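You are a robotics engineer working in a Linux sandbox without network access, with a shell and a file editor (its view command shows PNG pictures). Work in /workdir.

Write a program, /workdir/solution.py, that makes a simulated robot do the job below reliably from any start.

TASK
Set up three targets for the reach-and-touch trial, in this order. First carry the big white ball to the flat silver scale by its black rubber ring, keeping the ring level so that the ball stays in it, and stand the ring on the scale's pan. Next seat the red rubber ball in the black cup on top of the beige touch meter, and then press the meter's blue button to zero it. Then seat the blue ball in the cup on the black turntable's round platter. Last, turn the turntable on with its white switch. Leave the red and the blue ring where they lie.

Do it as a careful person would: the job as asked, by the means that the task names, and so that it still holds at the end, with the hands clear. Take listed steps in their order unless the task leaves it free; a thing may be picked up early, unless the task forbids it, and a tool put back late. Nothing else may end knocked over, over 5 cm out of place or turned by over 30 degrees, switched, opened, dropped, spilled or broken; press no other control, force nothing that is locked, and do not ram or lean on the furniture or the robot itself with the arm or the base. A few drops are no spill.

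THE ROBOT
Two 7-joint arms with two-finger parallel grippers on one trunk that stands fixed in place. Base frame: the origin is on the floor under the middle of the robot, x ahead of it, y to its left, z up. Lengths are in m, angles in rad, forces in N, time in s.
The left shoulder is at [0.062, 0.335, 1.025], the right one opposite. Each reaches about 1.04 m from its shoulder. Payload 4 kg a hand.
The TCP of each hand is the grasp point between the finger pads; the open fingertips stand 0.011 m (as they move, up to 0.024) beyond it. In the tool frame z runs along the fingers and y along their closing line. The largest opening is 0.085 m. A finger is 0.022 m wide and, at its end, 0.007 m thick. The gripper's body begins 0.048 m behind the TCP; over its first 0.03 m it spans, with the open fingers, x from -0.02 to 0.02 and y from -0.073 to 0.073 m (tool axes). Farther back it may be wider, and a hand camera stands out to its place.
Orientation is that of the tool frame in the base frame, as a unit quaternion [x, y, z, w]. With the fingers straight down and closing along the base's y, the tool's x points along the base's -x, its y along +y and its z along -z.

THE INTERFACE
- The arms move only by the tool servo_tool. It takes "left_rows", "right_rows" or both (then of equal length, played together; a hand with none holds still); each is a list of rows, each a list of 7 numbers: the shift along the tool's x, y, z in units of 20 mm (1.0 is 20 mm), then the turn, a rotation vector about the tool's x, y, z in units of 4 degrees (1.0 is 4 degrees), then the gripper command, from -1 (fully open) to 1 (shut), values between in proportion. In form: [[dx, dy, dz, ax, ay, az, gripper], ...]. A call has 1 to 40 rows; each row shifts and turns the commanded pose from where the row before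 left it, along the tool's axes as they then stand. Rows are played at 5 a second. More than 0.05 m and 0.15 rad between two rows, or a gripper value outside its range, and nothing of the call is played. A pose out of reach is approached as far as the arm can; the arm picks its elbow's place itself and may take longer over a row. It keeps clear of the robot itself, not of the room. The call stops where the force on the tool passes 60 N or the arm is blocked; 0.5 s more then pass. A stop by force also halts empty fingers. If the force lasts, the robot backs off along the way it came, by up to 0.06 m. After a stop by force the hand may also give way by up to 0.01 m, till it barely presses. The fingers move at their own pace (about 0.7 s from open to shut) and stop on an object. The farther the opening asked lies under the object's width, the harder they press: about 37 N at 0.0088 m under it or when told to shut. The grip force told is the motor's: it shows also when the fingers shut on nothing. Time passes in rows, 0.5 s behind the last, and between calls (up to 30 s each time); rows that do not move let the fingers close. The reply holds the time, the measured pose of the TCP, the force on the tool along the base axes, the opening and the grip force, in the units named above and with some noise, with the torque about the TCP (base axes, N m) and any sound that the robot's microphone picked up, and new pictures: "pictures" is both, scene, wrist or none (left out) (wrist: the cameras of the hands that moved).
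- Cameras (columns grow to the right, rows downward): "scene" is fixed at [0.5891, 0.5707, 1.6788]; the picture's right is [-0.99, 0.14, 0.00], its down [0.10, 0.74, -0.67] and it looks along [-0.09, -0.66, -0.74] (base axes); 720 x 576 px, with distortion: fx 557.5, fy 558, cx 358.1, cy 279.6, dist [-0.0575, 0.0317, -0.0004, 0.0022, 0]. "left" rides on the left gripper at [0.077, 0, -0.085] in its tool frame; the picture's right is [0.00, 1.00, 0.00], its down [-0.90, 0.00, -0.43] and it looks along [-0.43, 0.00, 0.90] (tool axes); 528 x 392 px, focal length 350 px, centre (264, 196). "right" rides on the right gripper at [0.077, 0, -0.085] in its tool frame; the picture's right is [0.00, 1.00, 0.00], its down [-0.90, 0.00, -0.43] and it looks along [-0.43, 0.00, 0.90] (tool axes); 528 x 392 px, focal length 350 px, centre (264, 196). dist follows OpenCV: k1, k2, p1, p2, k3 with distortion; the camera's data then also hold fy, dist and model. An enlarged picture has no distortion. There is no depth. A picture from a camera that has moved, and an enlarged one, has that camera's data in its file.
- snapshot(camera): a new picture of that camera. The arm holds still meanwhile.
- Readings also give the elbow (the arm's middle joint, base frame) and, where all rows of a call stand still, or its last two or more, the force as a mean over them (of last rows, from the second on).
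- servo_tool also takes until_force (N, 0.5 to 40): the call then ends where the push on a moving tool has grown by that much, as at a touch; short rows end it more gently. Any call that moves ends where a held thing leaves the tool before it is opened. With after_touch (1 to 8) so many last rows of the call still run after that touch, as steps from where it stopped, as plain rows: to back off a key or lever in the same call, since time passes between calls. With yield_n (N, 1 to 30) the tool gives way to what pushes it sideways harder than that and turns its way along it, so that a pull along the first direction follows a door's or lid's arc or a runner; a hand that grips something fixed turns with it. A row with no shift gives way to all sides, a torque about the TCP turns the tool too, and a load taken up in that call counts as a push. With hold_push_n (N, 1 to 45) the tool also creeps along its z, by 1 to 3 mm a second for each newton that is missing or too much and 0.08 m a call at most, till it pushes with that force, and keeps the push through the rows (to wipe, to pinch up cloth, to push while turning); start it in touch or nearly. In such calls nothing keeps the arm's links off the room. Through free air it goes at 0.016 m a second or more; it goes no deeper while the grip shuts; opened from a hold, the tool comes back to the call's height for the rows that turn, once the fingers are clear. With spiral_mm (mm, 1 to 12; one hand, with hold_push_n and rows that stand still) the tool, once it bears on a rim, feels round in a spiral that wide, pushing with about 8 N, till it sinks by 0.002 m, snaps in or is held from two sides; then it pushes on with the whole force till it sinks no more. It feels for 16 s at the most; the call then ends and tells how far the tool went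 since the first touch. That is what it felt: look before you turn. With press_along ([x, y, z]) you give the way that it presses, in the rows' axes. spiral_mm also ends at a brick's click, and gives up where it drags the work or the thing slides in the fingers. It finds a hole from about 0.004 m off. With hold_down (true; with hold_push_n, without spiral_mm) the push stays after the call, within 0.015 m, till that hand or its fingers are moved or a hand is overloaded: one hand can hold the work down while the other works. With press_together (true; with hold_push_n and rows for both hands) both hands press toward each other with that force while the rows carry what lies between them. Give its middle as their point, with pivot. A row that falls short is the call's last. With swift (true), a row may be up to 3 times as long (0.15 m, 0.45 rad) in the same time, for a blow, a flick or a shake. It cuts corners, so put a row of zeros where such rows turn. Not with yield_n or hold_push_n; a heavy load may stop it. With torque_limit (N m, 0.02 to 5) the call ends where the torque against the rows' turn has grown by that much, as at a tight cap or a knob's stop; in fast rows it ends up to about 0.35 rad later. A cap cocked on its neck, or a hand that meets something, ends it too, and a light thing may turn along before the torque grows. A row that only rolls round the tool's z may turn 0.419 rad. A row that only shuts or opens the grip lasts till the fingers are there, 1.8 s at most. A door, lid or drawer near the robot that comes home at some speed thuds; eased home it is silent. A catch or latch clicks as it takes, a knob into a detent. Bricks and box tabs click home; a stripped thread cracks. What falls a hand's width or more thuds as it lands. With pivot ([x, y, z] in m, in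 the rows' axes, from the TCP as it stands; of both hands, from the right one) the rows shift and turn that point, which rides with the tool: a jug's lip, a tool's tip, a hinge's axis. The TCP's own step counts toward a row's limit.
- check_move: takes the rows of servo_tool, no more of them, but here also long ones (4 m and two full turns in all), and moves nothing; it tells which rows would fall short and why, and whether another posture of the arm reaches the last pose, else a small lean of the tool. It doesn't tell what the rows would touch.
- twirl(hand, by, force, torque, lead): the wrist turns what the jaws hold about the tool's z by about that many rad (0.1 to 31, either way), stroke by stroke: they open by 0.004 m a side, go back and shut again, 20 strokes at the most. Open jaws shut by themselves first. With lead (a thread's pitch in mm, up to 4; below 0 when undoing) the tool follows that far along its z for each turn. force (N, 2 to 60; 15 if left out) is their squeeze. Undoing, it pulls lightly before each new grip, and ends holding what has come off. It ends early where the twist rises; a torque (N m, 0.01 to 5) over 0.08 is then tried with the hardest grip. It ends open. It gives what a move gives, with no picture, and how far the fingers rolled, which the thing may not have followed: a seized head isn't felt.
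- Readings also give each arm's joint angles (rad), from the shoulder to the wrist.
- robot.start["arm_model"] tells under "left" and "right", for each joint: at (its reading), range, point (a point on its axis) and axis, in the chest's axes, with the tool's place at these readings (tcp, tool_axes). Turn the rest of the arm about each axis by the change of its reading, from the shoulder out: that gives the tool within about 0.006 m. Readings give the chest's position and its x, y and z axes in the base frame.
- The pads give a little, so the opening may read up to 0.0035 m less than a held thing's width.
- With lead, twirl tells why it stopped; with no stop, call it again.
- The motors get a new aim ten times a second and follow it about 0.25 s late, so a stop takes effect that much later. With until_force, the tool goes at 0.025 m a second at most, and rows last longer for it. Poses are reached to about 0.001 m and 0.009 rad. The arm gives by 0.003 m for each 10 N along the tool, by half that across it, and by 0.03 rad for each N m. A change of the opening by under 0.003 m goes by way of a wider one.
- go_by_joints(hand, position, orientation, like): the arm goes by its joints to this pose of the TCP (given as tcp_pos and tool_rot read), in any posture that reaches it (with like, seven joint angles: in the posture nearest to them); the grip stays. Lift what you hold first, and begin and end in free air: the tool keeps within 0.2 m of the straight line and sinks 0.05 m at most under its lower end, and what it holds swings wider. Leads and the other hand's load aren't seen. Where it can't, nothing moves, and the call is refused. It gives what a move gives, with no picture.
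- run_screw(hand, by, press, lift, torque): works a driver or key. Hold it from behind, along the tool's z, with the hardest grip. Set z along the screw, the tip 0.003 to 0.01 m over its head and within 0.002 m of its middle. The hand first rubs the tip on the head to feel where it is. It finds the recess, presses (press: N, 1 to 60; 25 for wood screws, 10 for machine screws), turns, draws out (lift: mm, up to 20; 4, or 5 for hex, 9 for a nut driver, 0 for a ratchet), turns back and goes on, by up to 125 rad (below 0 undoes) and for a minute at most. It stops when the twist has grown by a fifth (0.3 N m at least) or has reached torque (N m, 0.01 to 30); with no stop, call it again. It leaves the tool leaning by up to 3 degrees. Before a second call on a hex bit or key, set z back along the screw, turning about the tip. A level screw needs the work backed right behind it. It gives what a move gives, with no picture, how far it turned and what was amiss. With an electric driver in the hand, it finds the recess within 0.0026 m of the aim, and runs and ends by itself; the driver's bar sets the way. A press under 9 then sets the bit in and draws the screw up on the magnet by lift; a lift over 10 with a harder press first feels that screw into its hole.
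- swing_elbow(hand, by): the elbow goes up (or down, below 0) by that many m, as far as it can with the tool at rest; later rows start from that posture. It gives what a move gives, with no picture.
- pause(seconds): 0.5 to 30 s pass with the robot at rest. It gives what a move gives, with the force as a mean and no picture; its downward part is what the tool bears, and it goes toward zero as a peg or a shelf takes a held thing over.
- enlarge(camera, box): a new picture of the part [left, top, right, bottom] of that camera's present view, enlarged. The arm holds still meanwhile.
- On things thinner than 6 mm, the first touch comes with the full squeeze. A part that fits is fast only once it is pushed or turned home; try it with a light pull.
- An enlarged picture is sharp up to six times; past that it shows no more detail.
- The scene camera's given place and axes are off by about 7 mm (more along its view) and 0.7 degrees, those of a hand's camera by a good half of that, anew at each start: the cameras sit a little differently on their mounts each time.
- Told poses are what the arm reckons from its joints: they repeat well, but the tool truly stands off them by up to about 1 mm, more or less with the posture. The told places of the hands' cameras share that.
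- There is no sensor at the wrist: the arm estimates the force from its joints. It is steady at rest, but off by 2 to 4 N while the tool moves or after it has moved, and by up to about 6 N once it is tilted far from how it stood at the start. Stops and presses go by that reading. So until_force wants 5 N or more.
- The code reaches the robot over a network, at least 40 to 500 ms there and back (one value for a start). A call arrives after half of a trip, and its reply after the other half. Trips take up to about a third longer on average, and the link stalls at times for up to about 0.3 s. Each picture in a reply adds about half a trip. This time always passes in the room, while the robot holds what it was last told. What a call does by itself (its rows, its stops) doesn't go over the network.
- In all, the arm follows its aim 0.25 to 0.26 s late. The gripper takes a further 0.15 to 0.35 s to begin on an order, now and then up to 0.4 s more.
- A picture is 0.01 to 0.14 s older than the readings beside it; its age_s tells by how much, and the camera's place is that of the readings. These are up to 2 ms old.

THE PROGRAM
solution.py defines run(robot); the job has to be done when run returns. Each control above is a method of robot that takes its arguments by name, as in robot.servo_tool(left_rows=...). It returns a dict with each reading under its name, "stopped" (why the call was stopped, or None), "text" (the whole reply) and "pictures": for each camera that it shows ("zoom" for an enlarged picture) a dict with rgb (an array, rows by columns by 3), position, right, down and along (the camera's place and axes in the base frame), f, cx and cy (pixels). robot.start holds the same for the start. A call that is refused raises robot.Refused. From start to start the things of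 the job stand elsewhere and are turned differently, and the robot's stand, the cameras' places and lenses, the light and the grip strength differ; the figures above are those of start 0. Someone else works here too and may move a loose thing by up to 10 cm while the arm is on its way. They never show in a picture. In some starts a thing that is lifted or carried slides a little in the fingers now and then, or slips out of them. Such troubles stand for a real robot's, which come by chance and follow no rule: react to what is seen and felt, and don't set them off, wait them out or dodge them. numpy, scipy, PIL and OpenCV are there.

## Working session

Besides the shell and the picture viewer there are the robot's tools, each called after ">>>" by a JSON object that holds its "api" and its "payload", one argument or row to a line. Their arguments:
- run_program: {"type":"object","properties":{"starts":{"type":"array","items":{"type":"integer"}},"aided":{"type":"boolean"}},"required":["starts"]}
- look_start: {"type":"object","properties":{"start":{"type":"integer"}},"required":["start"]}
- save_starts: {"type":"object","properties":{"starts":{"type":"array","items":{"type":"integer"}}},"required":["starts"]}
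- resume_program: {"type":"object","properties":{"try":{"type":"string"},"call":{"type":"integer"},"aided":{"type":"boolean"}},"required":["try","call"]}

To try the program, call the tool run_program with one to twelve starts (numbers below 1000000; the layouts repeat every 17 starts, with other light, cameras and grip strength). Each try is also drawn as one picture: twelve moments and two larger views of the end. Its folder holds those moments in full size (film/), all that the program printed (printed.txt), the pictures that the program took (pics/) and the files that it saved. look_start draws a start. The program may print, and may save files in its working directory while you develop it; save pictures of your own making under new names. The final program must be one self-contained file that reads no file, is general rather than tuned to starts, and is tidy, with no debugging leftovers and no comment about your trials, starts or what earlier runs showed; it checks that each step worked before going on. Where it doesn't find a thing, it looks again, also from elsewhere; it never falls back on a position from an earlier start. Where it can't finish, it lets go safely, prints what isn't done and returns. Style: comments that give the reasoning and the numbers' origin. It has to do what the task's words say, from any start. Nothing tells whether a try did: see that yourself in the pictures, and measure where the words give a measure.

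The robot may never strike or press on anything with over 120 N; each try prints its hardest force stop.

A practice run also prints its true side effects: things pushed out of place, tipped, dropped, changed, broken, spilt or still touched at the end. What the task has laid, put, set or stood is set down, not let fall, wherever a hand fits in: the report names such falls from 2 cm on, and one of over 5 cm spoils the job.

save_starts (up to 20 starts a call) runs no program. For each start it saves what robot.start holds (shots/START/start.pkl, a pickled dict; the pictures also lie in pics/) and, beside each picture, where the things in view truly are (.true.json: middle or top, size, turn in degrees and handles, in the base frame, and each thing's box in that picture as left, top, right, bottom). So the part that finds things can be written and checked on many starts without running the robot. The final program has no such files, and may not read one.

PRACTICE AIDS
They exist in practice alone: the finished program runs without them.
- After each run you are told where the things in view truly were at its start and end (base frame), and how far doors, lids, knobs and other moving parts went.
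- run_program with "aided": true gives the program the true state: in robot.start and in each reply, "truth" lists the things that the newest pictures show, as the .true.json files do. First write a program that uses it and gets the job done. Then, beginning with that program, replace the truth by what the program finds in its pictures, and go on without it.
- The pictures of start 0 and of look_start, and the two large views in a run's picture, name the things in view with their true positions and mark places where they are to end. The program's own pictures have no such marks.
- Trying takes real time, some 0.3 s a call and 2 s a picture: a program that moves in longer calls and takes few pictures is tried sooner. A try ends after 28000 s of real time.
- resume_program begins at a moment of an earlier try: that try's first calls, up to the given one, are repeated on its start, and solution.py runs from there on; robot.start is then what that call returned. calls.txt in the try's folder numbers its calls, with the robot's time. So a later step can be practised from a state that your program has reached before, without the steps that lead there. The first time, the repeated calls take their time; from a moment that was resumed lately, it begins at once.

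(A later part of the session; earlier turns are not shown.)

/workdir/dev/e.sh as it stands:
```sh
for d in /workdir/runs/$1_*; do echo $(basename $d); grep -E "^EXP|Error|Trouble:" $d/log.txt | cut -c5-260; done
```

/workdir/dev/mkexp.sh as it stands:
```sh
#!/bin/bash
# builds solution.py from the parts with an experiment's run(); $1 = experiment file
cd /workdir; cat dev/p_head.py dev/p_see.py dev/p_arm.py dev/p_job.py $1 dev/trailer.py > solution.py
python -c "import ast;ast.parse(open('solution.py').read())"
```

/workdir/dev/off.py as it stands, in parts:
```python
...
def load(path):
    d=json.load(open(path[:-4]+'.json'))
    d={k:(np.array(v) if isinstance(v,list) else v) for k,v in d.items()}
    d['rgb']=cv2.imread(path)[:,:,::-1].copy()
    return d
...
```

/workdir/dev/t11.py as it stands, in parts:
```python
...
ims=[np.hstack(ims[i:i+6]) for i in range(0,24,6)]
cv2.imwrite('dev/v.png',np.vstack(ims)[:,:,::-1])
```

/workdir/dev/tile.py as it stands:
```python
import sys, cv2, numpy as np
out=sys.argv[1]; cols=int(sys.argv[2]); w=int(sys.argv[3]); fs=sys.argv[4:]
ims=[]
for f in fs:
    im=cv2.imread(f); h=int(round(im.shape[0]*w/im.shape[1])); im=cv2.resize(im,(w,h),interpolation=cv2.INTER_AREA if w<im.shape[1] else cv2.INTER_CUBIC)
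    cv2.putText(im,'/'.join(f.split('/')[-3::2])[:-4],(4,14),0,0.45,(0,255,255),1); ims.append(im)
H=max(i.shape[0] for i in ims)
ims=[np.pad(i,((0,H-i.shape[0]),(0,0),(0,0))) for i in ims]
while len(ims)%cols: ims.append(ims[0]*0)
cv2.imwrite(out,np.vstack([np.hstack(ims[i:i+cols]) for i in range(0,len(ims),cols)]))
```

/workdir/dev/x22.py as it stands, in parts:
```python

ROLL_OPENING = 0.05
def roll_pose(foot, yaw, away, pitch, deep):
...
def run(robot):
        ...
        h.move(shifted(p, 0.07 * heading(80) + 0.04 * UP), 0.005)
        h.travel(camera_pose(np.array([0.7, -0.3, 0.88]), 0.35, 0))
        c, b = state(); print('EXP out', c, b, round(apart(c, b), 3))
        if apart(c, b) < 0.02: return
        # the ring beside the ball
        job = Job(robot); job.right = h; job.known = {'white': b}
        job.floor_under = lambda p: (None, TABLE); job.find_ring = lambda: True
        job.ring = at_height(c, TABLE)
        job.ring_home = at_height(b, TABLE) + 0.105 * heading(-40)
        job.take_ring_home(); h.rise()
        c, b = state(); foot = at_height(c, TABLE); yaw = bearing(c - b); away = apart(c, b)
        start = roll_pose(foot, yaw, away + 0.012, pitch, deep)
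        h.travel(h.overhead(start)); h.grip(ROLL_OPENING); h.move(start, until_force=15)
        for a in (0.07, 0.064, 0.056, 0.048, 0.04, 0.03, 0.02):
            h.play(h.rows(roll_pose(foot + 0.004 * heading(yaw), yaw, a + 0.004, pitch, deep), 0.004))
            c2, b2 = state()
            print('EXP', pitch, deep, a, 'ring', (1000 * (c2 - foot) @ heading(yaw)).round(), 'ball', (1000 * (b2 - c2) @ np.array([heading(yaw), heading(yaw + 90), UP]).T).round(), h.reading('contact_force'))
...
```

```bash
cd /workdir && for d in runs/016_* runs/010_*; do [ -f $d/log.txt ] && echo $(basename $d) $(grep -m1 "CARRY z" $d/log.txt); done | head -30; cat dev/x19.py; python - <<'E'
import json,glob
f=sorted(glob.glob('shots/*/pics/*scene*.true.json'))
print(len(f)); print(open(f[0]).read()[:3000])
E
```

```text
016_start113 CARRY z 0.9497070107468124
016_start114 CARRY z 0.9447070107468124
016_start115 CARRY z 0.9347070107468124
016_start116 CARRY z 0.9347070107468124
016_start117 CARRY z 0.9347070107468124
016_start118 CARRY z 0.9297070107468124
016_start119 CARRY z 0.9347070107468124
016_start120 CARRY z 0.9497070107468124
016_start121 CARRY z 0.9497070107468124
016_start122 CARRY z 0.9497070107468124
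016_start123 CARRY z 0.9297070107468124
016_start124 CARRY z 0.9497070107468124
010_start101 CARRY z 0.9297070107468124
010_start102 CARRY z 0.9347070107468124
010_start103 CARRY z 0.9547070107468124
010_start104 CARRY z 0.9497070107468124
010_start105
010_start106 CARRY z 0.9297070107468124
010_start107 CARRY z 0.9547070107468124
010_start108 CARRY z 0.9497070107468124
010_start109 CARRY z 0.9297070107468124
010_start110 CARRY z 0.9547070107468124
010_start111 CARRY z 0.9497070107468124
010_start112 CARRY z 0.9397070107468124

def pose_at(foot, yaw, short, pitch, skim):
    axes = tool_axes(yaw, pitch)
    corner = foot + skim * UP - heading(yaw) * (short + 0.013 * np.tan(np.radians(pitch)))
    return Pose(corner + 0.011 * axes[:, 0] - fingertip(0.078) * axes[:, 2], axes)

def run(robot):
    h = Hand(robot, "right"); yaw = 55
    def state():
        T = robot.snapshot(camera='right')['truth']
        b = next((np.array(t['centre']) for t in T if t['name'] == 'white ball'), None)
        c = [t for t in T if t['name'] == 'rubber ball ring']
        t = min(c, key=lambda t: np.linalg.norm(t['centre'] - (h.pose.position if b is None else b)), default=None)
        return (None, None, b) if t is None else (np.array(t['centre']), t['tilt'], b)
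    def tell():
        c, tilt, b = state()
        if c is None or b is None: return 'gone'
        return f"w{1000 * h.reading('width'):.1f} {h.reading('grasp_force'):.0f}N ring{(1000 * (c - h.pose.position) @ h.pose.axes).round(0)[[0, 2]]} t{tilt} ball[{1000 * (b - c) @ heading(yaw):.0f} {1000 * (b - c)[2] - 45:.0f}]"
    h.travel(camera_pose(np.array([0.7, -0.3, 0.88]), 0.3, 0))
    c, _, b = state(); home = at_height(c, TABLE)
    pose = pose_at(home, yaw, 0.05, 26, 0.006)
    h.travel(h.overhead(pose)); h.move(pose)
    h.feel(-0.014 * UP); level = h.pose.position[2] - pose.position[2] + 0.0052 + 0.002
    print('EXP level', round(level, 4))
    h.move(pose)
    for k in range(N):
        pitch, short, skim, steps = CASES[k % len(CASES)]
        pose = pose_at(at_height(c, TABLE + level), yaw, short, pitch, skim)
        if k == 0 or len(CASES) > 1: h.move(backed(pose, 0.015), 0.02)
        h.move(pose, 0.008, within=0.0007)
        for o in steps: h.grip(o)
        first = tell()
        up = h.rows(shifted(h.pose, 0.085 * UP), 0.012)
        r = h.rows(shifted(h.pose, np.array([0, 0.14, 0])), 0.012)
        s = h.play(up + r + [[-v for v in row[:6]] + row[6:] for row in r])
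        second = tell()
        print('EXP', k, CASES[k % len(CASES)][:3], first, '->', second, 'LEFT' if s else '')
        c, _, b = state()
        if s or c is None or b is None or apart(b, c) > 0.04: return
        h.play(h.rows(shifted(h.pose, at_height(home, TABLE + 0.0115) - c), 0.02))
        h.feel(-0.006 * UP); h.grip(OPEN); c, _, b = state()
N = 12
CASES = [(26, 0.006, 0.0032, (0.070, 0.062))]
17
{"time_s": 0.0, "things": [{"name": "rubber ball ring", "centre": [0.76, -0.32, 0.857], "size": [0.079, 0.079, 0.014], "yaw": -90.0, "tilt": 0, "foot_top_z": [0.85, 0.864], "box": [206, 231, 242, 250]}, {"name": "bench scale pan", "top": [0.538, -0.103, 0.868], "size": [0.146, 0.14], "yaw": -90.0}, {"name": "red ball", "centre": [0.57, -0.28, 0.88], "size": [0.06, 0.06, 0.06], "yaw": -90.0, "tilt": 0, "foot_top_z": [0.85, 0.91], "box": [299, 217, 328, 246]}, {"name": "touch meter seat", "top": [0.81, -0.07, 0.917], "size": [0.048, 0.048], "yaw": -90.0}, {"name": "zero button", "centre": [0.679, -0.115, 0.909], "handles": [[0.679, -0.115, 0.913]], "moves": "slides", "axis": [0.0, 0.0, -1.0], "now": -0.0, "shut_open": [0.0, 0.004], "box": [254, 281, 266, 293]}, {"name": "blue ball", "centre": [0.53, 0.18, 0.878], "size": [0.056, 0.056, 0.056], "yaw": -90.0, "tilt": 0, "foot_top_z": [0.85, 0.906], "box": [345, 414, 381, 452]}, {"name": "turntable cup", "top": [0.825, 0.145, 0.914], "size": [0.048, 0.048], "yaw": -90.0}, {"name": "turntable switch", "centre": [0.672, 0.27, 0.905], "handles": [[0.67, 0.27, 0.911]], "moves": "turns", "axis": [0.0, 1.0, 0.0], "pivot": [0.677, 0.27, 0.895], "now": -25.0, "shut_open": [-25.0, 25.0], "box": [264, 489, 275, 504]}, {"name": "rubber ball ring", "centre": [0.53, 0.18, 0.857], "size": [0.079, 0.079, 0.014], "yaw": -90.0, "tilt": 0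, "foot_top_z": [0.85, 0.864], "box": [338, 417, 388, 464]}, {"name": "speed dial", "centre": [0.678, 0.12, 0.91], "handles": [[0.678, 0.12, 0.914]], "moves": "turns", "axis": [0.0, 0.0, -1.0], "pivot": [0.678, 0.12, 0.896], "now": -50.0, "shut_open": [-50.0, 50.0], "box": [253, 389, 273, 408]}, {"name": "bench scale", "centre": [0.52, -0.103, 0.859], "size": [0.17, 0.22, 0.018], "yaw": -90.0, "tilt": 0, "foot_top_z": [0.85, 0.868], "box": [288, 261, 412, 340]}, {"name": "bench scale tare button", "centre": [0.434, -0.158, 0.869], "handles": [[0.434, -0.158, 0.871]], "moves": "slides", "axis": [0.0, 0.0, -1.0], "now": -0.0, "shut_open": [0.0, 0.002], "box": [383, 268, 392, 275]}]}
```

```bash
cd /workdir && cat > dev/t24.py <<'E'
import json,glob,numpy as np
import matplotlib; matplotlib.use('Agg')
import matplotlib.pyplot as plt
from matplotlib.patches import Circle, Polygon
fig,ax=plt.subplots(3,6,figsize=(18,10)); ax=ax.ravel()
for k in range(17):
    T={}
    for f in glob.glob(f'shots/{k}/pics/*.true.json'):
        for t in json.load(open(f))['things']:
            c=t.get('centre',t.get('top')); T[(t['name'],round(c[0],2),round(c[1],2))]=t
    a=ax[k]; a.set_title(str(k)); a.set_xlim(0.3,1.0); a.set_ylim(-0.55,0.3); a.set_aspect('equal')
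    for (n,_,_),t in T.items():
        c=np.array(t.get('centre',t.get('top')))
        if 'size' not in t: a.plot(c[0],c[1],'k+'); continue
        s=t['size']
        if 'ball' in n: a.add_patch(Circle(c[:2],s[0]/2,fill=False,color='r' if 'red' in n else 'b' if 'blue' in n else 'k'))
        else:
            y=np.radians(t['yaw']);R=np.array([[np.cos(y),-np.sin(y)],[np.sin(y),np.cos(y)]])
            a.add_patch(Polygon(c[:2]+np.array([[1,1],[1,-1],[-1,-1],[-1,1]])*s[:2]/2@R.T,fill=False,color='g'))
        if k==0: print(n,c,s,t['yaw'])
plt.tight_layout();plt.savefig('dev/v.png',dpi=85)
E
python dev/t24.py
```

```text
Traceback (most recent call last):
  File "/workdir/dev/t24.py", line 2, in <module>
    import matplotlib; matplotlib.use('Agg')
    ^^^^^^^^^^^^^^^^^
ModuleNotFoundError: No module named 'matplotlib'
```

View /workdir/dev/v.png

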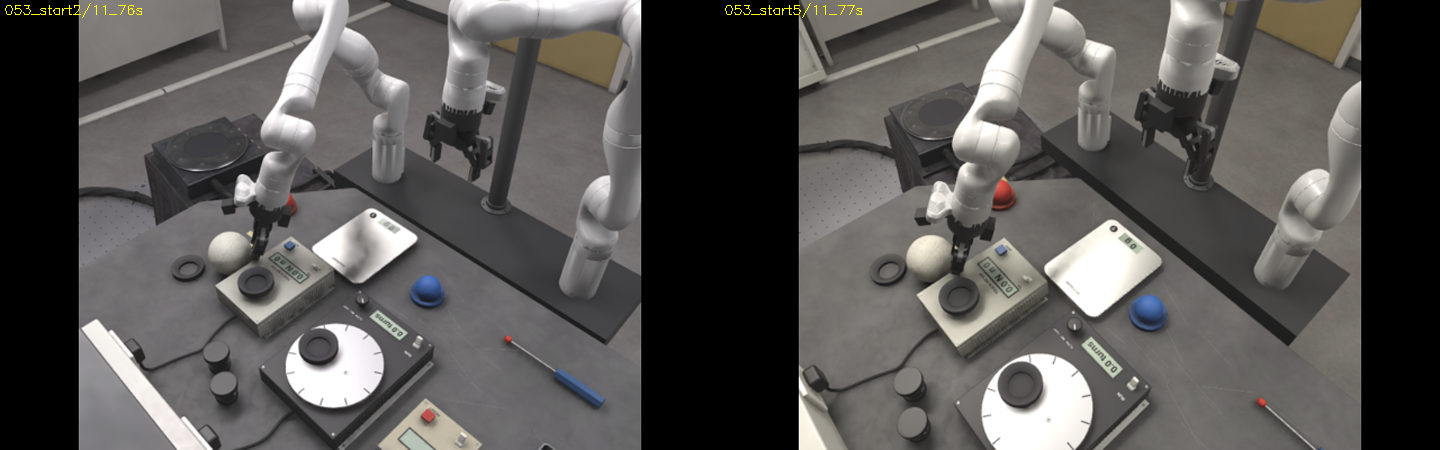

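```bash
cd /workdir && cat > dev/t24.py <<'E'
import json,glob,numpy as np,cv2
tiles=[]
S=450
def px(p): return (int((0.3-p[1])*S),int((1.0-p[0])*S))
for k in range(17):
    T={}
    for f in glob.glob(f'shots/{k}/pics/*.true.json'):
        for t in json.load(open(f))['things']:
            c=t.get('centre',t.get('top')); T[(t['name'],round(c[0],2),round(c[1],2))]=t
    im=np.full((int(0.7*S),int(0.8*S),3),255,np.uint8); cv2.putText(im,str(k),(5,20),0,0.7,(0,0,0)); cv2.rectangle(im,(0,0),(im.shape[1]-1,im.shape[0]-1),(0,0,0))
    cup=btn=None
    for (n,_,_),t in T.items():
        c=np.array(t.get('centre',t.get('top')))
        if n=='zero button': btn=c
        if n=='touch meter seat': cup=c
        if 'size' not in t: cv2.circle(im,px(c),2,(0,0,0),-1); continue
        s=np.array(t['size'])
        if 'ball' in n: cv2.circle(im,px(c),int(s[0]/2*S),(0,0,255) if 'red' in n else (255,0,0) if 'blue' in n else (0,0,0))
        else:
            y=np.radians(t['yaw']);R=np.array([[np.cos(y),-np.sin(y)],[np.sin(y),np.cos(y)]])
            P=c[:2]+np.array([[1,1],[1,-1],[-1,-1],[-1,1]])*s[:2]/2@R.T
            cv2.polylines(im,[np.array([px(p) for p in P])],True,(0,130,0))
    if cup is not None and btn is not None:
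        y=np.arctan2(*(btn-cup)[1::-1])-np.arctan2(-0.045,-0.131);R=np.array([[np.cos(y),-np.sin(y)],[np.sin(y),np.cos(y)]])
        P=cup[:2]+(np.array([[1,1],[1,-1],[-1,-1],[-1,1]])*[0.105,0.072]+[-0.055,0])@R.T
        cv2.polylines(im,[np.array([px(p) for p in P])],True,(0,130,200))
    tiles.append(im)
tiles+= [tiles[0]*0]*3
cv2.imwrite('dev/v.png',np.vstack([np.hstack(tiles[i:i+5]) for i in range(0,20,5)]))
E
python dev/t24.py
```

```text
(no output)
```

View /workdir/dev/v.png

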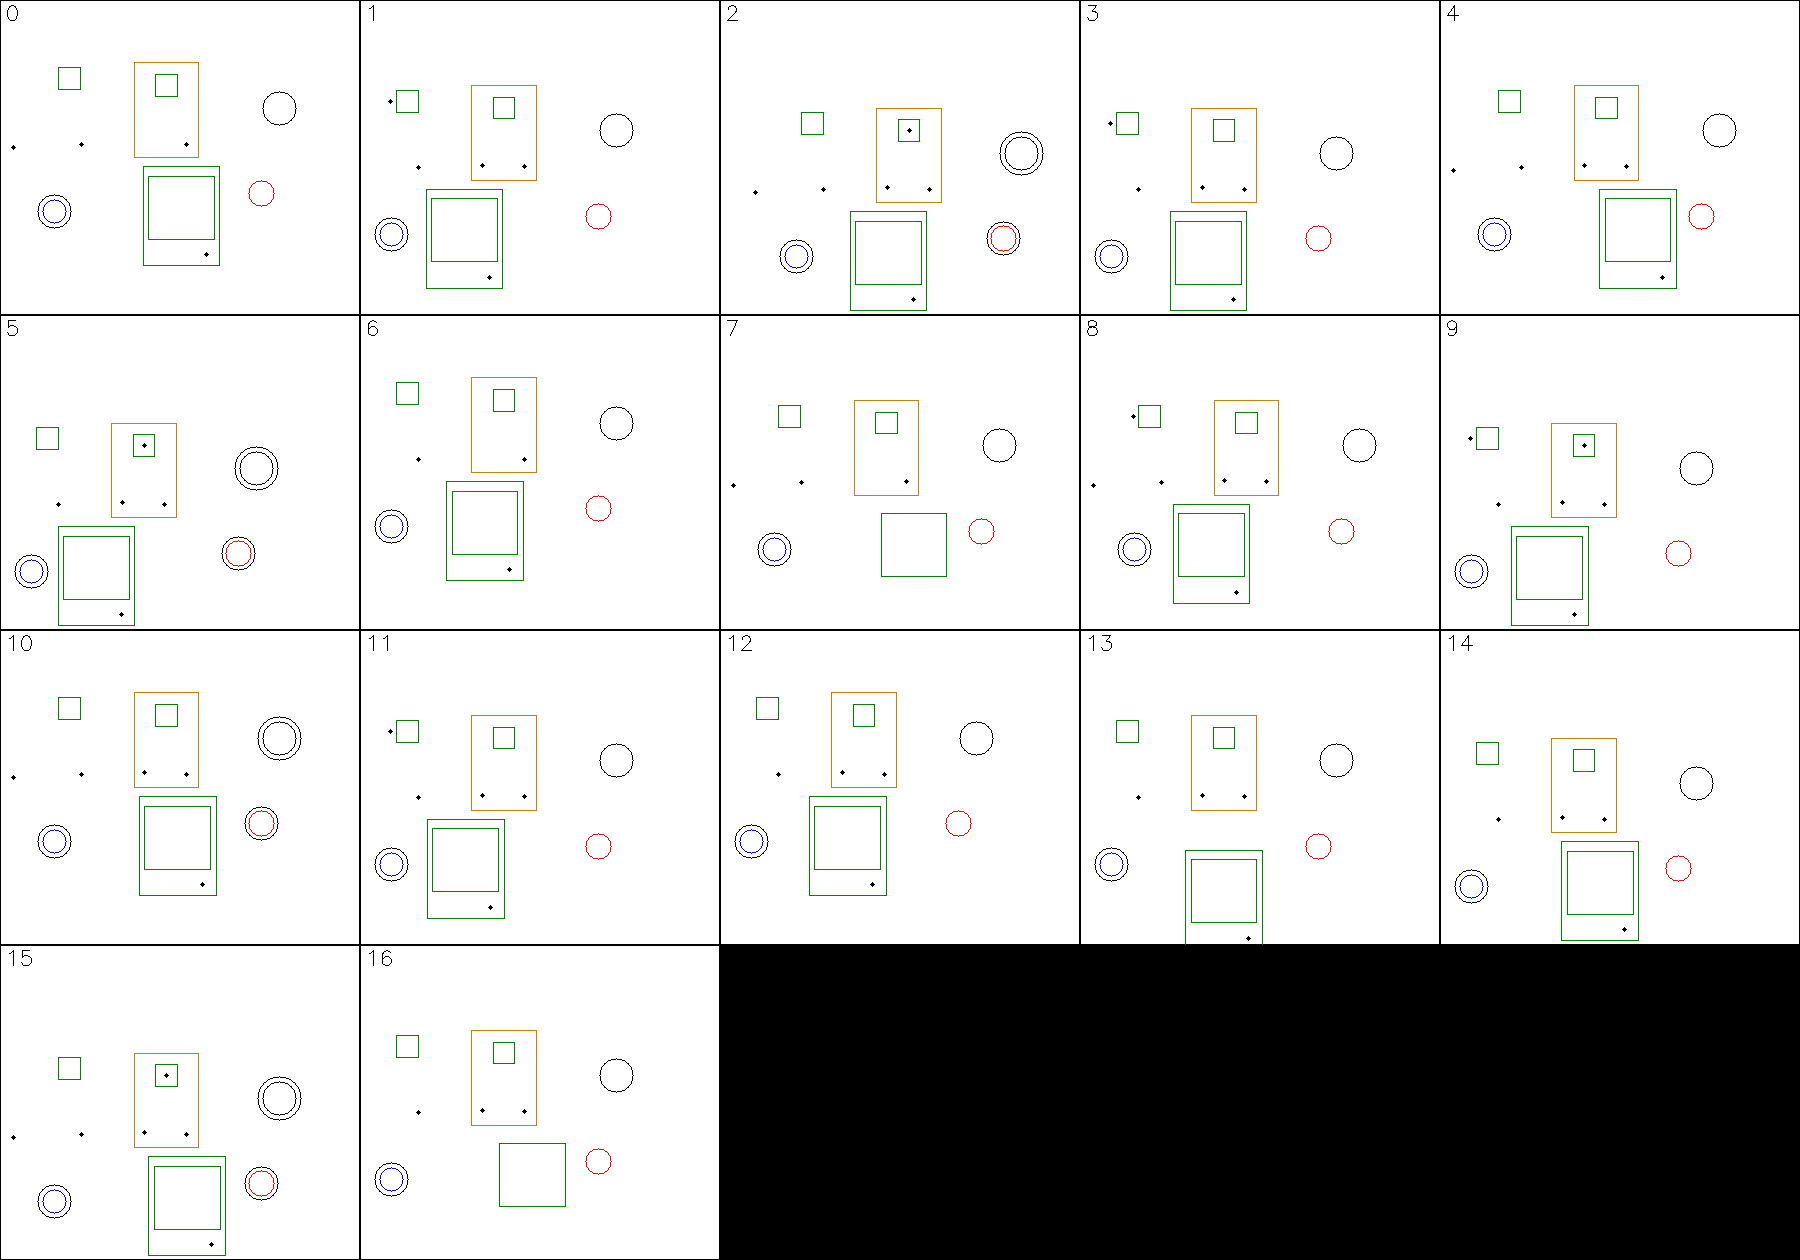

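```bash
cd /workdir && sed -i 's/0.105 \* heading(-40)/0.105 * heading(-8)/' dev/x22.py && dev/mkexp.sh dev/x22.py
```

```text
(no output)
```

>>> {"api": "run_program", "payload": {
  "starts": [2,5],
  "aided": true
}}

```text
start 2: the program ran to its end; ended at 78 s after 29 calls; force stops 0; side effects: none; picture: runs/054_start2/film.png
truly, at the start (base frame, m): rubber ball ring middle [0.66, -0.37, 0.857], turned -90.0 degrees; bench scale pan top [0.438, -0.075, 0.868], turned -90.0 degrees; red ball middle [0.47, -0.33, 0.88], turned -90.0 degrees; touch meter seat top [0.71, -0.12, 0.917], turned -90.0 degrees; zero button middle [0.579, -0.165, 0.909], slid to -0.0 (shut 0.0, open 0.004); blue ball middle [0.43, 0.13, 0.878], turned -90.0 degrees; turntable cup top [0.725, 0.095, 0.914], turned -90.0 degrees; turntable switch middle [0.572, 0.22, 0.905], turned to -25.0 degrees (shut -25.0, open 25.0); bench scale tare button middle [0.334, -0.13, 0.869], slid to -0.0 (shut 0.0, open 0.002); rubber ball ring middle [0.47, -0.33, 0.857], turned -90.0 degrees; bench scale middle [0.42, -0.075, 0.859], turned -90.0 degrees; rubber ball ring middle [0.43, 0.13, 0.857], turned -90.0 degrees; touch meter switch middle [0.583, -0.072, 0.91], turned to 25.0 degrees (shut -25.0, open 25.0); speed dial middle [0.578, 0.07, 0.91], turned to -50.0 degrees (shut -50.0, open 50.0); white ball middle [0.66, -0.37, 0.902], turned -90.0 degrees; touch meter cup middle [0.71, -0.12, 0.92], slid to 0.0 (shut -0.001, open 0.006)
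truly, at the end (base frame, m): rubber ball ring middle [0.795, -0.267, 0.857], turned -81.0 degrees; bench scale pan top [0.438, -0.075, 0.868], turned -90.0 degrees; red ball middle [0.47, -0.33, 0.88], turned -90.0 degrees; touch meter seat top [0.71, -0.12, 0.917], turned -90.0 degrees; zero button middle [0.579, -0.165, 0.909], slid to -0.0 (shut 0.0, open 0.004); blue ball middle [0.43, 0.13, 0.878], turned -90.0 degrees; turntable cup top [0.725, 0.095, 0.914], turned -90.0 degrees; turntable switch middle [0.572, 0.22, 0.905], turned to -25.0 degrees (shut -25.0, open 25.0); white ball middle [0.694, -0.251, 0.9], turned 60.0 degrees; touch meter cup middle [0.71, -0.12, 0.92], slid to 0.0 (shut -0.001, open 0.006); touch meter switch middle [0.583, -0.072, 0.91], turned to 25.0 degrees (shut -25.0, open 25.0); rubber ball ring middle [0.47, -0.33, 0.857], turned -90.0 degrees; bench scale middle [0.42, -0.075, 0.859], turned -90.0 degrees; touch meter cord middle [0.895, -0.125, 0.859]; camera lens middle [0.87, -0.045, 0.877], turned -88.0 degrees; lens cap middle [0.87, -0.045, 0.902], turned -88.0 degrees
truly, parts that move: zero button slides from 0 (shut) to 4 (open) mm: -0 at the start, -0 to -0 on the way, -0 at the end; turntable switch turns from -25 (shut) to 25 (open) degrees: -25 at the start, -25 to -25 on the way, -25 at the end; bench scale tare button slides from 0 (shut) to 2 (open) mm: -0 at the start, -0 to -0 on the way, -0 at the end; touch meter switch turns from -25 (shut) to 25 (open) degrees: 25 at the start, 25 to 25 on the way, 25 at the end; speed dial turns from -50 (shut) to 50 (open) degrees: -50 at the start, -50 to -50 on the way, -50 at the end; touch meter cup slides from -1 (shut) to 6 (open) mm: 0 at the start, 0 to 0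 on the way, 0 at the end
Traceback (most recent call last):
  File "solution.py", line 1416, in run
    try: _run(Spy())
         ~~~~^^^^^^^
  File "solution.py", line 1366, in run
    h.travel(h.overhead(start)); h.grip(ROLL_OPENING); h.move(start, until_force=15)
                                                       ~~~~~~^^^^^^^^^^^^^^^^^^^^^^^
  File "solution.py", line 612, in move
    raise Trouble(f"the {self.side} hand stays {miss:.3f} m off its aim")
<run_path>.Trouble: the right hand stays 0.004 m off its aim

start 5: the program ran to its end; ended at 79 s after 29 calls; force stops 0; side effects: none; picture: runs/054_start5/film.png
truly, at the start (base frame, m): rubber ball ring middle [0.66, -0.27, 0.857], turned -90.0 degrees; bench scale pan top [0.438, 0.086, 0.868], turned -90.0 degrees; red ball middle [0.47, -0.23, 0.88], turned -90.0 degrees; touch meter seat top [0.71, -0.02, 0.917], turned -90.0 degrees; zero button middle [0.579, -0.065, 0.909], slid to -0.0 (shut 0.0, open 0.004); blue ball middle [0.43, 0.23, 0.878], turned -90.0 degrees; turntable cup top [0.725, 0.195, 0.914], turned -90.0 degrees; turntable switch middle [0.572, 0.32, 0.905], turned to -25.0 degrees (shut -25.0, open 25.0); rubber ball ring middle [0.47, -0.23, 0.857], turned -90.0 degrees; touch meter switch middle [0.583, 0.028, 0.91], turned to 25.0 degrees (shut -25.0, open 25.0); bench scale tare button middle [0.334, 0.031, 0.869], slid to -0.0 (shut 0.0, open 0.002); bench scale middle [0.42, 0.086, 0.859], turned -90.0 degrees; white ball middle [0.66, -0.27, 0.902], turned -90.0 degrees; rubber ball ring middle [0.43, 0.23, 0.857], turned -90.0 degrees; speed dial middle [0.578, 0.17, 0.91], turned to -50.0 degrees (shut -50.0, open 50.0); touch meter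 cup middle [0.71, -0.02, 0.92], slid to 0.0 (shut -0.001, open 0.006)
truly, at the end (base frame, m): rubber ball ring middle [0.797, -0.167, 0.857], turned -84.0 degrees; bench scale pan top [0.438, 0.086, 0.868], turned -90.0 degrees; red ball middle [0.47, -0.23, 0.88], turned -90.0 degrees; touch meter seat top [0.71, -0.02, 0.917], turned -90.0 degrees; zero button middle [0.579, -0.065, 0.909], slid to -0.0 (shut 0.0, open 0.004); blue ball middle [0.43, 0.23, 0.878], turned -90.0 degrees; turntable cup top [0.725, 0.195, 0.914], turned -90.0 degrees; turntable switch middle [0.572, 0.32, 0.905], turned to -25.0 degrees (shut -25.0, open 25.0); white ball middle [0.692, -0.151, 0.9], turned 61.0 degrees; touch meter cup middle [0.71, -0.02, 0.92], slid to 0.0 (shut -0.001, open 0.006); touch meter switch middle [0.583, 0.028, 0.91], turned to 25.0 degrees (shut -25.0, open 25.0); rubber ball ring middle [0.47, -0.23, 0.857], turned -90.0 degrees; touch meter cord middle [0.895, -0.025, 0.859]; camera lens middle [0.87, 0.055, 0.877], turned -88.0 degrees; lens cap middle [0.87, 0.055, 0.902], turned -88.0 degrees; bench scale middle [0.42, 0.086, 0.859], turned -90.0 degrees
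truly, parts that move: zero button slides from 0 (shut) to 4 (open) mm: -0 at the start, -0 to -0 on the way, -0 at the end; turntable switch turns from -25 (shut) to 25 (open) degrees: -25 at the start, -25 to -25 on the way, -25 at the end; touch meter switch turns from -25 (shut) to 25 (open) degrees: 25 at the start, 25 to 25 on the way, 25 at the end; bench scale tare button slides from 0 (shut) to 2 (open) mm: -0 at the start, -0 to -0 on the way, -0 at the end; speed dial turns from -50 (shut) to 50 (open) degrees: -50 at the start, -50 to -50 on the way, -50 at the end; touch meter cup slides from -1 (shut) to 6 (open) mm: 0 at the start, 0 to 0 on the way, 0 at the end
Traceback (most recent call last):
  File "solution.py", line 1416, in run
    try: _run(Spy())
         ~~~~^^^^^^^
  File "solution.py", line 1366, in run
    h.travel(h.overhead(start)); h.grip(ROLL_OPENING); h.move(start, until_force=15)
                                                       ~~~~~~^^^^^^^^^^^^^^^^^^^^^^^
  File "solution.py", line 612, in move
    raise Trouble(f"the {self.side} hand stays {miss:.3f} m off its aim")
<run_path>.Trouble: the right hand stays 0.004 m off its aim
```

```bash
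cd /workdir && dev/e.sh 054
```

```text
054_start2
out [ 0.663 -0.361  0.857] [ 0.694 -0.251  0.9  ] 0.114
_path>.Trouble: the right hand stays 0.004 m off its aim
054_start5
out [ 0.662 -0.263  0.857] [ 0.692 -0.151  0.9  ] 0.116
_path>.Trouble: the right hand stays 0.004 m off its aim
```

```bash
cd /workdir && for d in runs/054*; do echo $d; sed 's/ q\[.*//' $d/log.txt | cut -c1-200 | grep -A8 "^  25 "; done; python dev/tile.py dev/v.png 2 900 runs/054_start2/film/11_*.png runs/054_start5/film/11_*.png; ls runs/054_start2/pics
```

```text
runs/054_start2
  25 go_by r t65.5 p[0.6322, -0.2414, 1.0904] w0.0853 g0.1 F[0.5, -0.2, 2.3]
  26 servo r t67.0 p[0.6323, -0.2412, 1.0904] w0.0505 g0.1 F[0.0, 0.2, 1.4]
  27 servo r t76.2 p[0.6327, -0.2414, 0.8825] w0.0505 g0.6 F[-0.4, -1.0, 9.0]
  28 servo r t77.3 p[0.6329, -0.2414, 0.8822] w0.0508 g0.6 F[-3.7, -1.5, 14.8]
  29 servo r t78.3 p[0.6327, -0.2415, 0.8824] w0.0505 g0.5 F[-5.8, -5.0, 21.0]
Traceback (most recent call last):
  File "solution.py", line 1416, in run
    try: _run(Spy())
         ~~~~^^^^^^^
runs/054_start5
  25 go_by r t66.6 p[0.6301, -0.1419, 1.0899] w0.0847 g0.1 F[0.2, 2.1, 0.2]
  26 servo r t68.0 p[0.6304, -0.142, 1.0897] w0.05 g0.0 F[0.1, 1.7, 1.0]
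  27 servo r t77.2 p[0.6312, -0.1418, 0.8827] w0.05 g0.7 F[-2.8, -1.6, 6.4]
  28 servo r t78.2 p[0.6315, -0.1419, 0.8827] w0.0503 g0.3 F[-2.3, -1.4, 11.3]
  29 servo r t79.2 p[0.6317, -0.1419, 0.8825] w0.0503 g0.5 F[-4.2, -1.9, 17.6]
Traceback (most recent call last):
  File "solution.py", line 1416, in run
    try: _run(Spy())
         ~~~~^^^^^^^
000_left.json
000_left.png
000_right.json
000_right.png
000_scene.json
000_scene.png
003_right.json
003_right.png
016_right.json
016_right.png
033_right.json
033_right.png
```

View /workdir/dev/v.png

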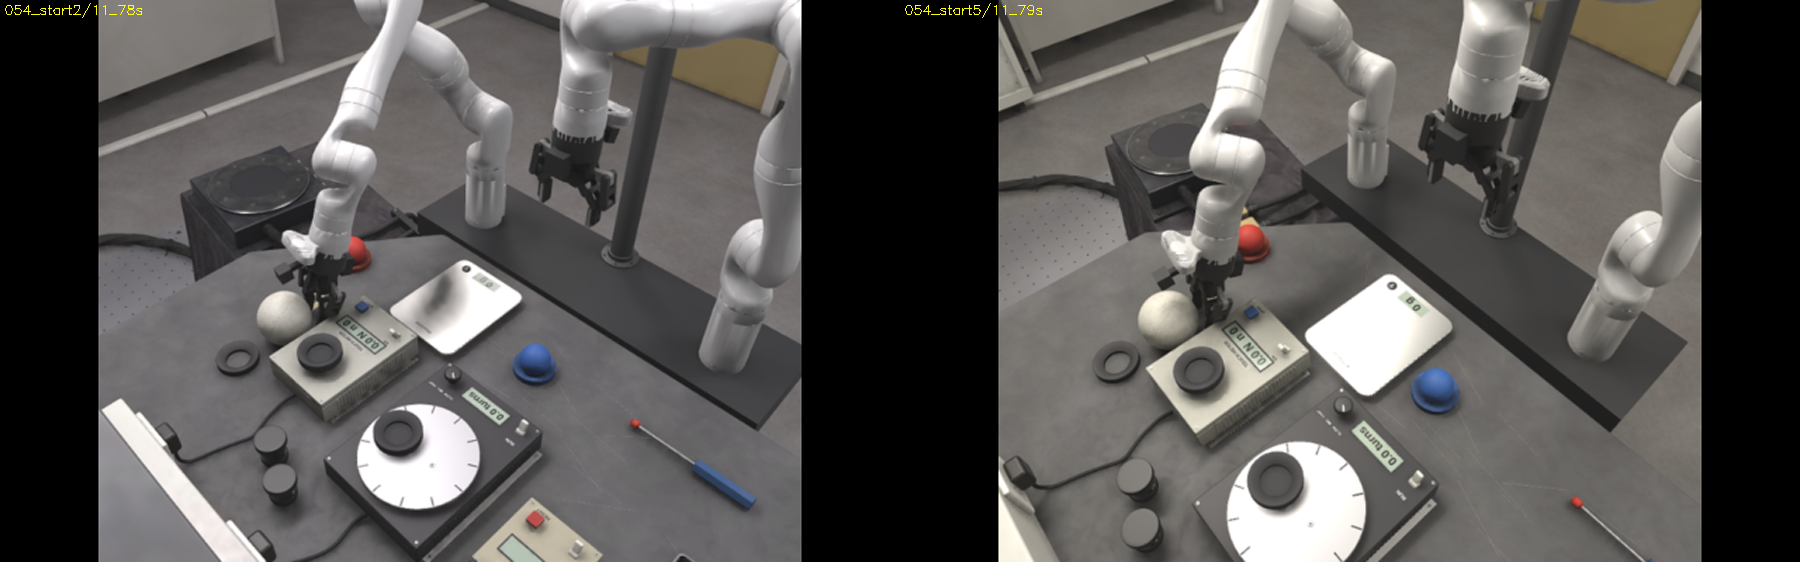

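```bash
cd /workdir && ls runs/054_start5/pics runs/034_start147/pics | head -80; python dev/tile.py dev/v.png 2 900 runs/054_start5/pics/016_right.png runs/054_start5/pics/033_right.png
```

```text
runs/034_start147/pics:
000_left.json
000_left.png
000_right.json
000_right.png
000_scene.json
000_scene.png
003_left.json
003_left.png
006_right.json
006_right.png
008_right.json
008_right.png
012_right.json
012_right.png
014_right.json
014_right.png
018_left.json
018_left.png
020_left.json
020_left.png
026_right.json
026_right.png
028_right.json
028_right.png
032_left.json
032_left.png
037_right.json
037_right.png
039_right.json
039_right.png
044_right.json
044_right.png
063_right.json
063_right.png
068_right.json
068_right.png
072_right.json
072_right.png
074_right.json
074_right.png
077_right.json
077_right.png
079_right.json
079_right.png
082_left.json
082_left.png
085_right.json
085_right.png
089_right.json
089_right.png
092_right.json
092_right.png
095_right.json
095_right.png
097_right.json
097_right.png
099_right.json
099_right.png
103_left.json
103_left.png
108_right.json
108_right.png
111_right.json
111_right.png
113_right.json
113_right.png
116_right.json
116_right.png
119_left.json
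119_left.png
124_right.json
124_right.png
128_right.json
128_right.png
132_right.json
132_right.png
134_right.json
134_right.png
137_left.json
```

View /workdir/dev/v.png

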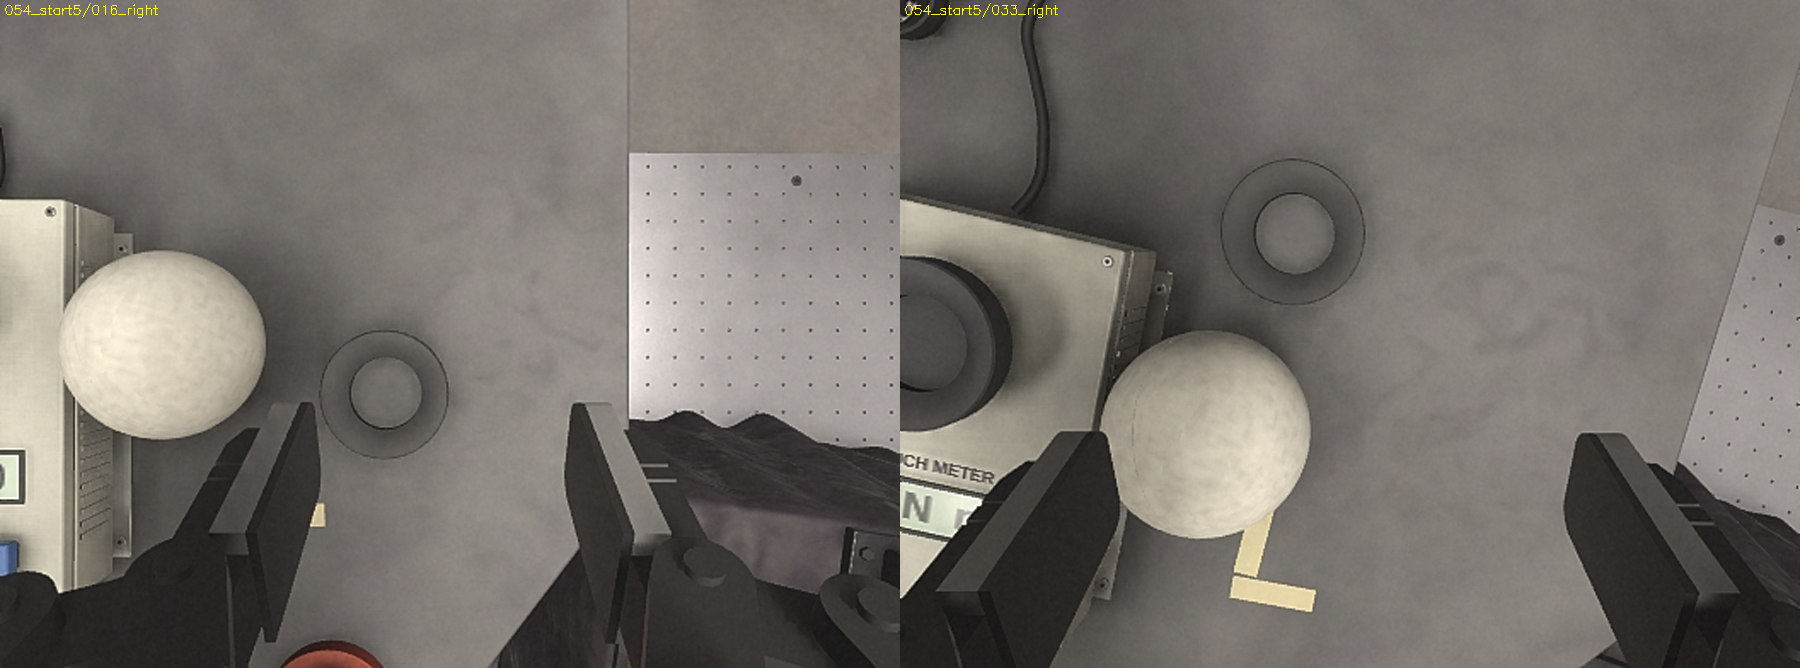

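```bash
cd /workdir && sed -i 's/0.105 \* heading(-8)/0.105 * heading(-4)/; s/^ROLL_OPENING = 0.05/ROLL_OPENING = 0.036/' dev/x22.py && dev/mkexp.sh dev/x22.py
```

```text
(no output)
```

>>> {"api": "run_program", "payload": {
  "starts": [2,5],
  "aided": true
}}

```text
start 2: the program ran to its end; ended at 190 s after 84 calls; force stops 0; side effects: none; picture: runs/055_start2/film.png
truly, at the start (base frame, m): rubber ball ring middle [0.66, -0.37, 0.857], turned -90.0 degrees; bench scale pan top [0.438, -0.075, 0.868], turned -90.0 degrees; red ball middle [0.47, -0.33, 0.88], turned -90.0 degrees; touch meter seat top [0.71, -0.12, 0.917], turned -90.0 degrees; zero button middle [0.579, -0.165, 0.909], slid to -0.0 (shut 0.0, open 0.004); blue ball middle [0.43, 0.13, 0.878], turned -90.0 degrees; turntable cup top [0.725, 0.095, 0.914], turned -90.0 degrees; turntable switch middle [0.572, 0.22, 0.905], turned to -25.0 degrees (shut -25.0, open 25.0); bench scale tare button middle [0.334, -0.13, 0.869], slid to -0.0 (shut 0.0, open 0.002); rubber ball ring middle [0.47, -0.33, 0.857], turned -90.0 degrees; bench scale middle [0.42, -0.075, 0.859], turned -90.0 degrees; rubber ball ring middle [0.43, 0.13, 0.857], turned -90.0 degrees; touch meter switch middle [0.583, -0.072, 0.91], turned to 25.0 degrees (shut -25.0, open 25.0); speed dial middle [0.578, 0.07, 0.91], turned to -50.0 degrees (shut -50.0, open 50.0); white ball middle [0.66, -0.37, 0.902], turned -90.0 degrees; touch meter cup middle [0.71, -0.12, 0.92], slid to 0.0 (shut -0.001, open 0.006)
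truly, at the end (base frame, m): rubber ball ring middle [0.779, -0.26, 0.857], turned -69.0 degrees; bench scale pan top [0.438, -0.075, 0.868], turned -90.0 degrees; touch meter seat top [0.71, -0.12, 0.917], turned -90.0 degrees; zero button middle [0.579, -0.165, 0.909], slid to -0.0 (shut 0.0, open 0.004); blue ball middle [0.43, 0.13, 0.878], turned -90.0 degrees; turntable cup top [0.725, 0.095, 0.914], turned -90.0 degrees; turntable switch middle [0.572, 0.22, 0.905], turned to -25.0 degrees (shut -25.0, open 25.0); white ball middle [0.677, -0.249, 0.9], turned -79.0 degrees; touch meter cup middle [0.71, -0.12, 0.92], slid to 0.0 (shut -0.001, open 0.006); rubber ball ring middle [0.47, -0.33, 0.857], turned -90.0 degrees; touch meter switch middle [0.583, -0.072, 0.91], turned to 25.0 degrees (shut -25.0, open 25.0); bench scale middle [0.42, -0.075, 0.859], turned -90.0 degrees; bench scale tare button middle [0.334, -0.13, 0.869], slid to -0.0 (shut 0.0, open 0.002); touch meter cord middle [0.895, -0.125, 0.859]; speed dial middle [0.578, 0.07, 0.91], turned to -50.0 degrees (shut -50.0, open 50.0); rubber ball ring middle [0.43, 0.13, 0.857], turned -90.0 degrees
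truly, parts that move: zero button slides from 0 (shut) to 4 (open) mm: -0 at the start, -0 to -0 on the way, -0 at the end; turntable switch turns from -25 (shut) to 25 (open) degrees: -25 at the start, -25 to -25 on the way, -25 at the end; bench scale tare button slides from 0 (shut) to 2 (open) mm: -0 at the start, -0 to -0 on the way, -0 at the end; touch meter switch turns from -25 (shut) to 25 (open) degrees: 25 at the start, 25 to 25 on the way, 25 at the end; speed dial turns from -50 (shut) to 50 (open) degrees: -50 at the start, -50 to -50 on the way, -50 at the end; touch meter cup slides from -1 (shut) to 6 (open) mm: 0 at the start, 0 to 0 on the way, 0 at the end
Traceback (most recent call last):
  File "solution.py", line 1416, in run
    try: _run(Spy())
         ~~~~^^^^^^^
  File "solution.py", line 1366, in run
    h.travel(h.overhead(start)); h.grip(ROLL_OPENING); h.move(start, until_force=15)
                                                       ~~~~~~^^^^^^^^^^^^^^^^^^^^^^^
  File "solution.py", line 607, in move
    raise Trouble(f"the {self.side} hand was stopped: {stopped}")
<run_path>.Trouble: the right hand was stopped: stopped in row 1 (right hand): the force on the tool changed by as much as was asked; the commanded pose now lies on the row's line, as far along as the tool got

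start 5: the program ran to its end; ended at 196 s after 88 calls; force stops 0; side effects: none; picture: runs/055_start5/film.png
truly, at the start (base frame, m): rubber ball ring middle [0.66, -0.27, 0.857], turned -90.0 degrees; bench scale pan top [0.438, 0.086, 0.868], turned -90.0 degrees; red ball middle [0.47, -0.23, 0.88], turned -90.0 degrees; touch meter seat top [0.71, -0.02, 0.917], turned -90.0 degrees; zero button middle [0.579, -0.065, 0.909], slid to -0.0 (shut 0.0, open 0.004); blue ball middle [0.43, 0.23, 0.878], turned -90.0 degrees; turntable cup top [0.725, 0.195, 0.914], turned -90.0 degrees; turntable switch middle [0.572, 0.32, 0.905], turned to -25.0 degrees (shut -25.0, open 25.0); rubber ball ring middle [0.47, -0.23, 0.857], turned -90.0 degrees; touch meter switch middle [0.583, 0.028, 0.91], turned to 25.0 degrees (shut -25.0, open 25.0); bench scale tare button middle [0.334, 0.031, 0.869], slid to -0.0 (shut 0.0, open 0.002); bench scale middle [0.42, 0.086, 0.859], turned -90.0 degrees; white ball middle [0.66, -0.27, 0.902], turned -90.0 degrees; rubber ball ring middle [0.43, 0.23, 0.857], turned -90.0 degrees; speed dial middle [0.578, 0.17, 0.91], turned to -50.0 degrees (shut -50.0, open 50.0); touch meter cup middle [0.71, -0.02, 0.92], slid to 0.0 (shut -0.001, open 0.006)
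truly, at the end (base frame, m): rubber ball ring middle [0.783, -0.161, 0.857], turned -71.0 degrees; bench scale pan top [0.438, 0.086, 0.868], turned -90.0 degrees; red ball middle [0.47, -0.23, 0.88], turned -90.0 degrees; touch meter seat top [0.71, -0.02, 0.917], turned -90.0 degrees; zero button middle [0.579, -0.065, 0.909], slid to -0.0 (shut 0.0, open 0.004); blue ball middle [0.43, 0.23, 0.878], turned -90.0 degrees; turntable cup top [0.725, 0.195, 0.914], turned -90.0 degrees; turntable switch middle [0.572, 0.32, 0.905], turned to -25.0 degrees (shut -25.0, open 25.0); white ball middle [0.682, -0.15, 0.9], turned -76.0 degrees; touch meter cup middle [0.71, -0.02, 0.92], slid to 0.0 (shut -0.001, open 0.006); rubber ball ring middle [0.47, -0.23, 0.857], turned -90.0 degrees; touch meter switch middle [0.583, 0.028, 0.91], turned to 25.0 degrees (shut -25.0, open 25.0); bench scale middle [0.42, 0.086, 0.859], turned -90.0 degrees; touch meter cord middle [0.895, -0.025, 0.859]; speed dial middle [0.578, 0.17, 0.91], turned to -50.0 degrees (shut -50.0, open 50.0); camera lens middle [0.87, 0.055, 0.877], turned -88.0 degrees
truly, parts that move: zero button slides from 0 (shut) to 4 (open) mm: -0 at the start, -0 to -0 on the way, -0 at the end; turntable switch turns from -25 (shut) to 25 (open) degrees: -25 at the start, -25 to -25 on the way, -25 at the end; touch meter switch turns from -25 (shut) to 25 (open) degrees: 25 at the start, 25 to 25 on the way, 25 at the end; bench scale tare button slides from 0 (shut) to 2 (open) mm: -0 at the start, -0 to -0 on the way, -0 at the end; speed dial turns from -50 (shut) to 50 (open) degrees: -50 at the start, -50 to -50 on the way, -50 at the end; touch meter cup slides from -1 (shut) to 6 (open) mm: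 0 at the start, 0 to 0 on the way, 0 at the end
Traceback (most recent call last):
  File "solution.py", line 1416, in run
    try: _run(Spy())
         ~~~~^^^^^^^
  File "solution.py", line 1366, in run
    h.travel(h.overhead(start)); h.grip(ROLL_OPENING); h.move(start, until_force=15)
                                                       ~~~~~~^^^^^^^^^^^^^^^^^^^^^^^
  File "solution.py", line 612, in move
    raise Trouble(f"the {self.side} hand stays {miss:.3f} m off its aim")
<run_path>.Trouble: the right hand stays 0.008 m off its aim
```

```bash
cd /workdir && dev/e.sh 055
```

```text
055_start2
out [ 0.663 -0.358  0.857] [ 0.703 -0.251  0.9  ] 0.114
72 0.026 0.07 ring 3.0 ball [-73.   0.  43.] [-2.4, 0.4, 1.0]
72 0.026 0.064 ring 4.0 ball [-67.   1.  48.] [-0.4, 0.9, 1.3]
72 0.026 0.056 ring 6.0 ball [-61.   0.  51.] [-1.2, -0.7, 0.5]
72 0.026 0.048 ring 7.0 ball [-54.  -0.  54.] [-0.4, 0.0, 1.1]
72 0.026 0.04 ring 9.0 ball [-48.  -1.  56.] [-0.7, -1.1, 1.6]
72 0.026 0.03 ring 10.0 ball [-39.  -2.  57.] [-0.6, -1.0, 2.7]
72 0.026 0.02 ring 10.0 ball [ 0.  0. 45.] [0.0, -1.0, 1.0]
end [ 0.817 -0.26   0.857] [ 0.817 -0.26   0.902]
out [ 0.663 -0.358  0.857] [ 0.676 -0.249  0.9  ] 0.11
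_path>.Trouble: the right hand was stopped: stopped in row 1 (right hand): the force on the tool changed by as much as was asked; the commanded pose now lies on the row's line, as far along as the tool got
055_start5
out [ 0.662 -0.262  0.857] [ 0.702 -0.152  0.9  ] 0.117
72 0.026 0.07 ring 4.0 ball [-73.   1.  43.] [-0.5, 1.2, 0.5]
72 0.026 0.064 ring 5.0 ball [-69.   0.  46.] [-0.2, 0.4, 0.1]
72 0.026 0.056 ring 7.0 ball [-63.   2.  51.] [0.6, 0.2, -0.5]
72 0.026 0.048 ring 7.0 ball [-55.   0.  54.] [-0.3, 1.2, 0.5]
72 0.026 0.04 ring 9.0 ball [-49.   1.  56.] [-0.5, 0.7, -0.5]
72 0.026 0.03 ring 10.0 ball [-40.   1.  57.] [0.1, 1.9, 0.7]
72 0.026 0.02 ring 10.0 ball [ 1.  0. 46.] [-0.8, 0.7, 0.2]
end [ 0.818 -0.162  0.857] [ 0.818 -0.162  0.902]
out [ 0.662 -0.262  0.857] [ 0.68 -0.15  0.9 ] 0.113
_path>.Trouble: the right hand stays 0.008 m off its aim
```

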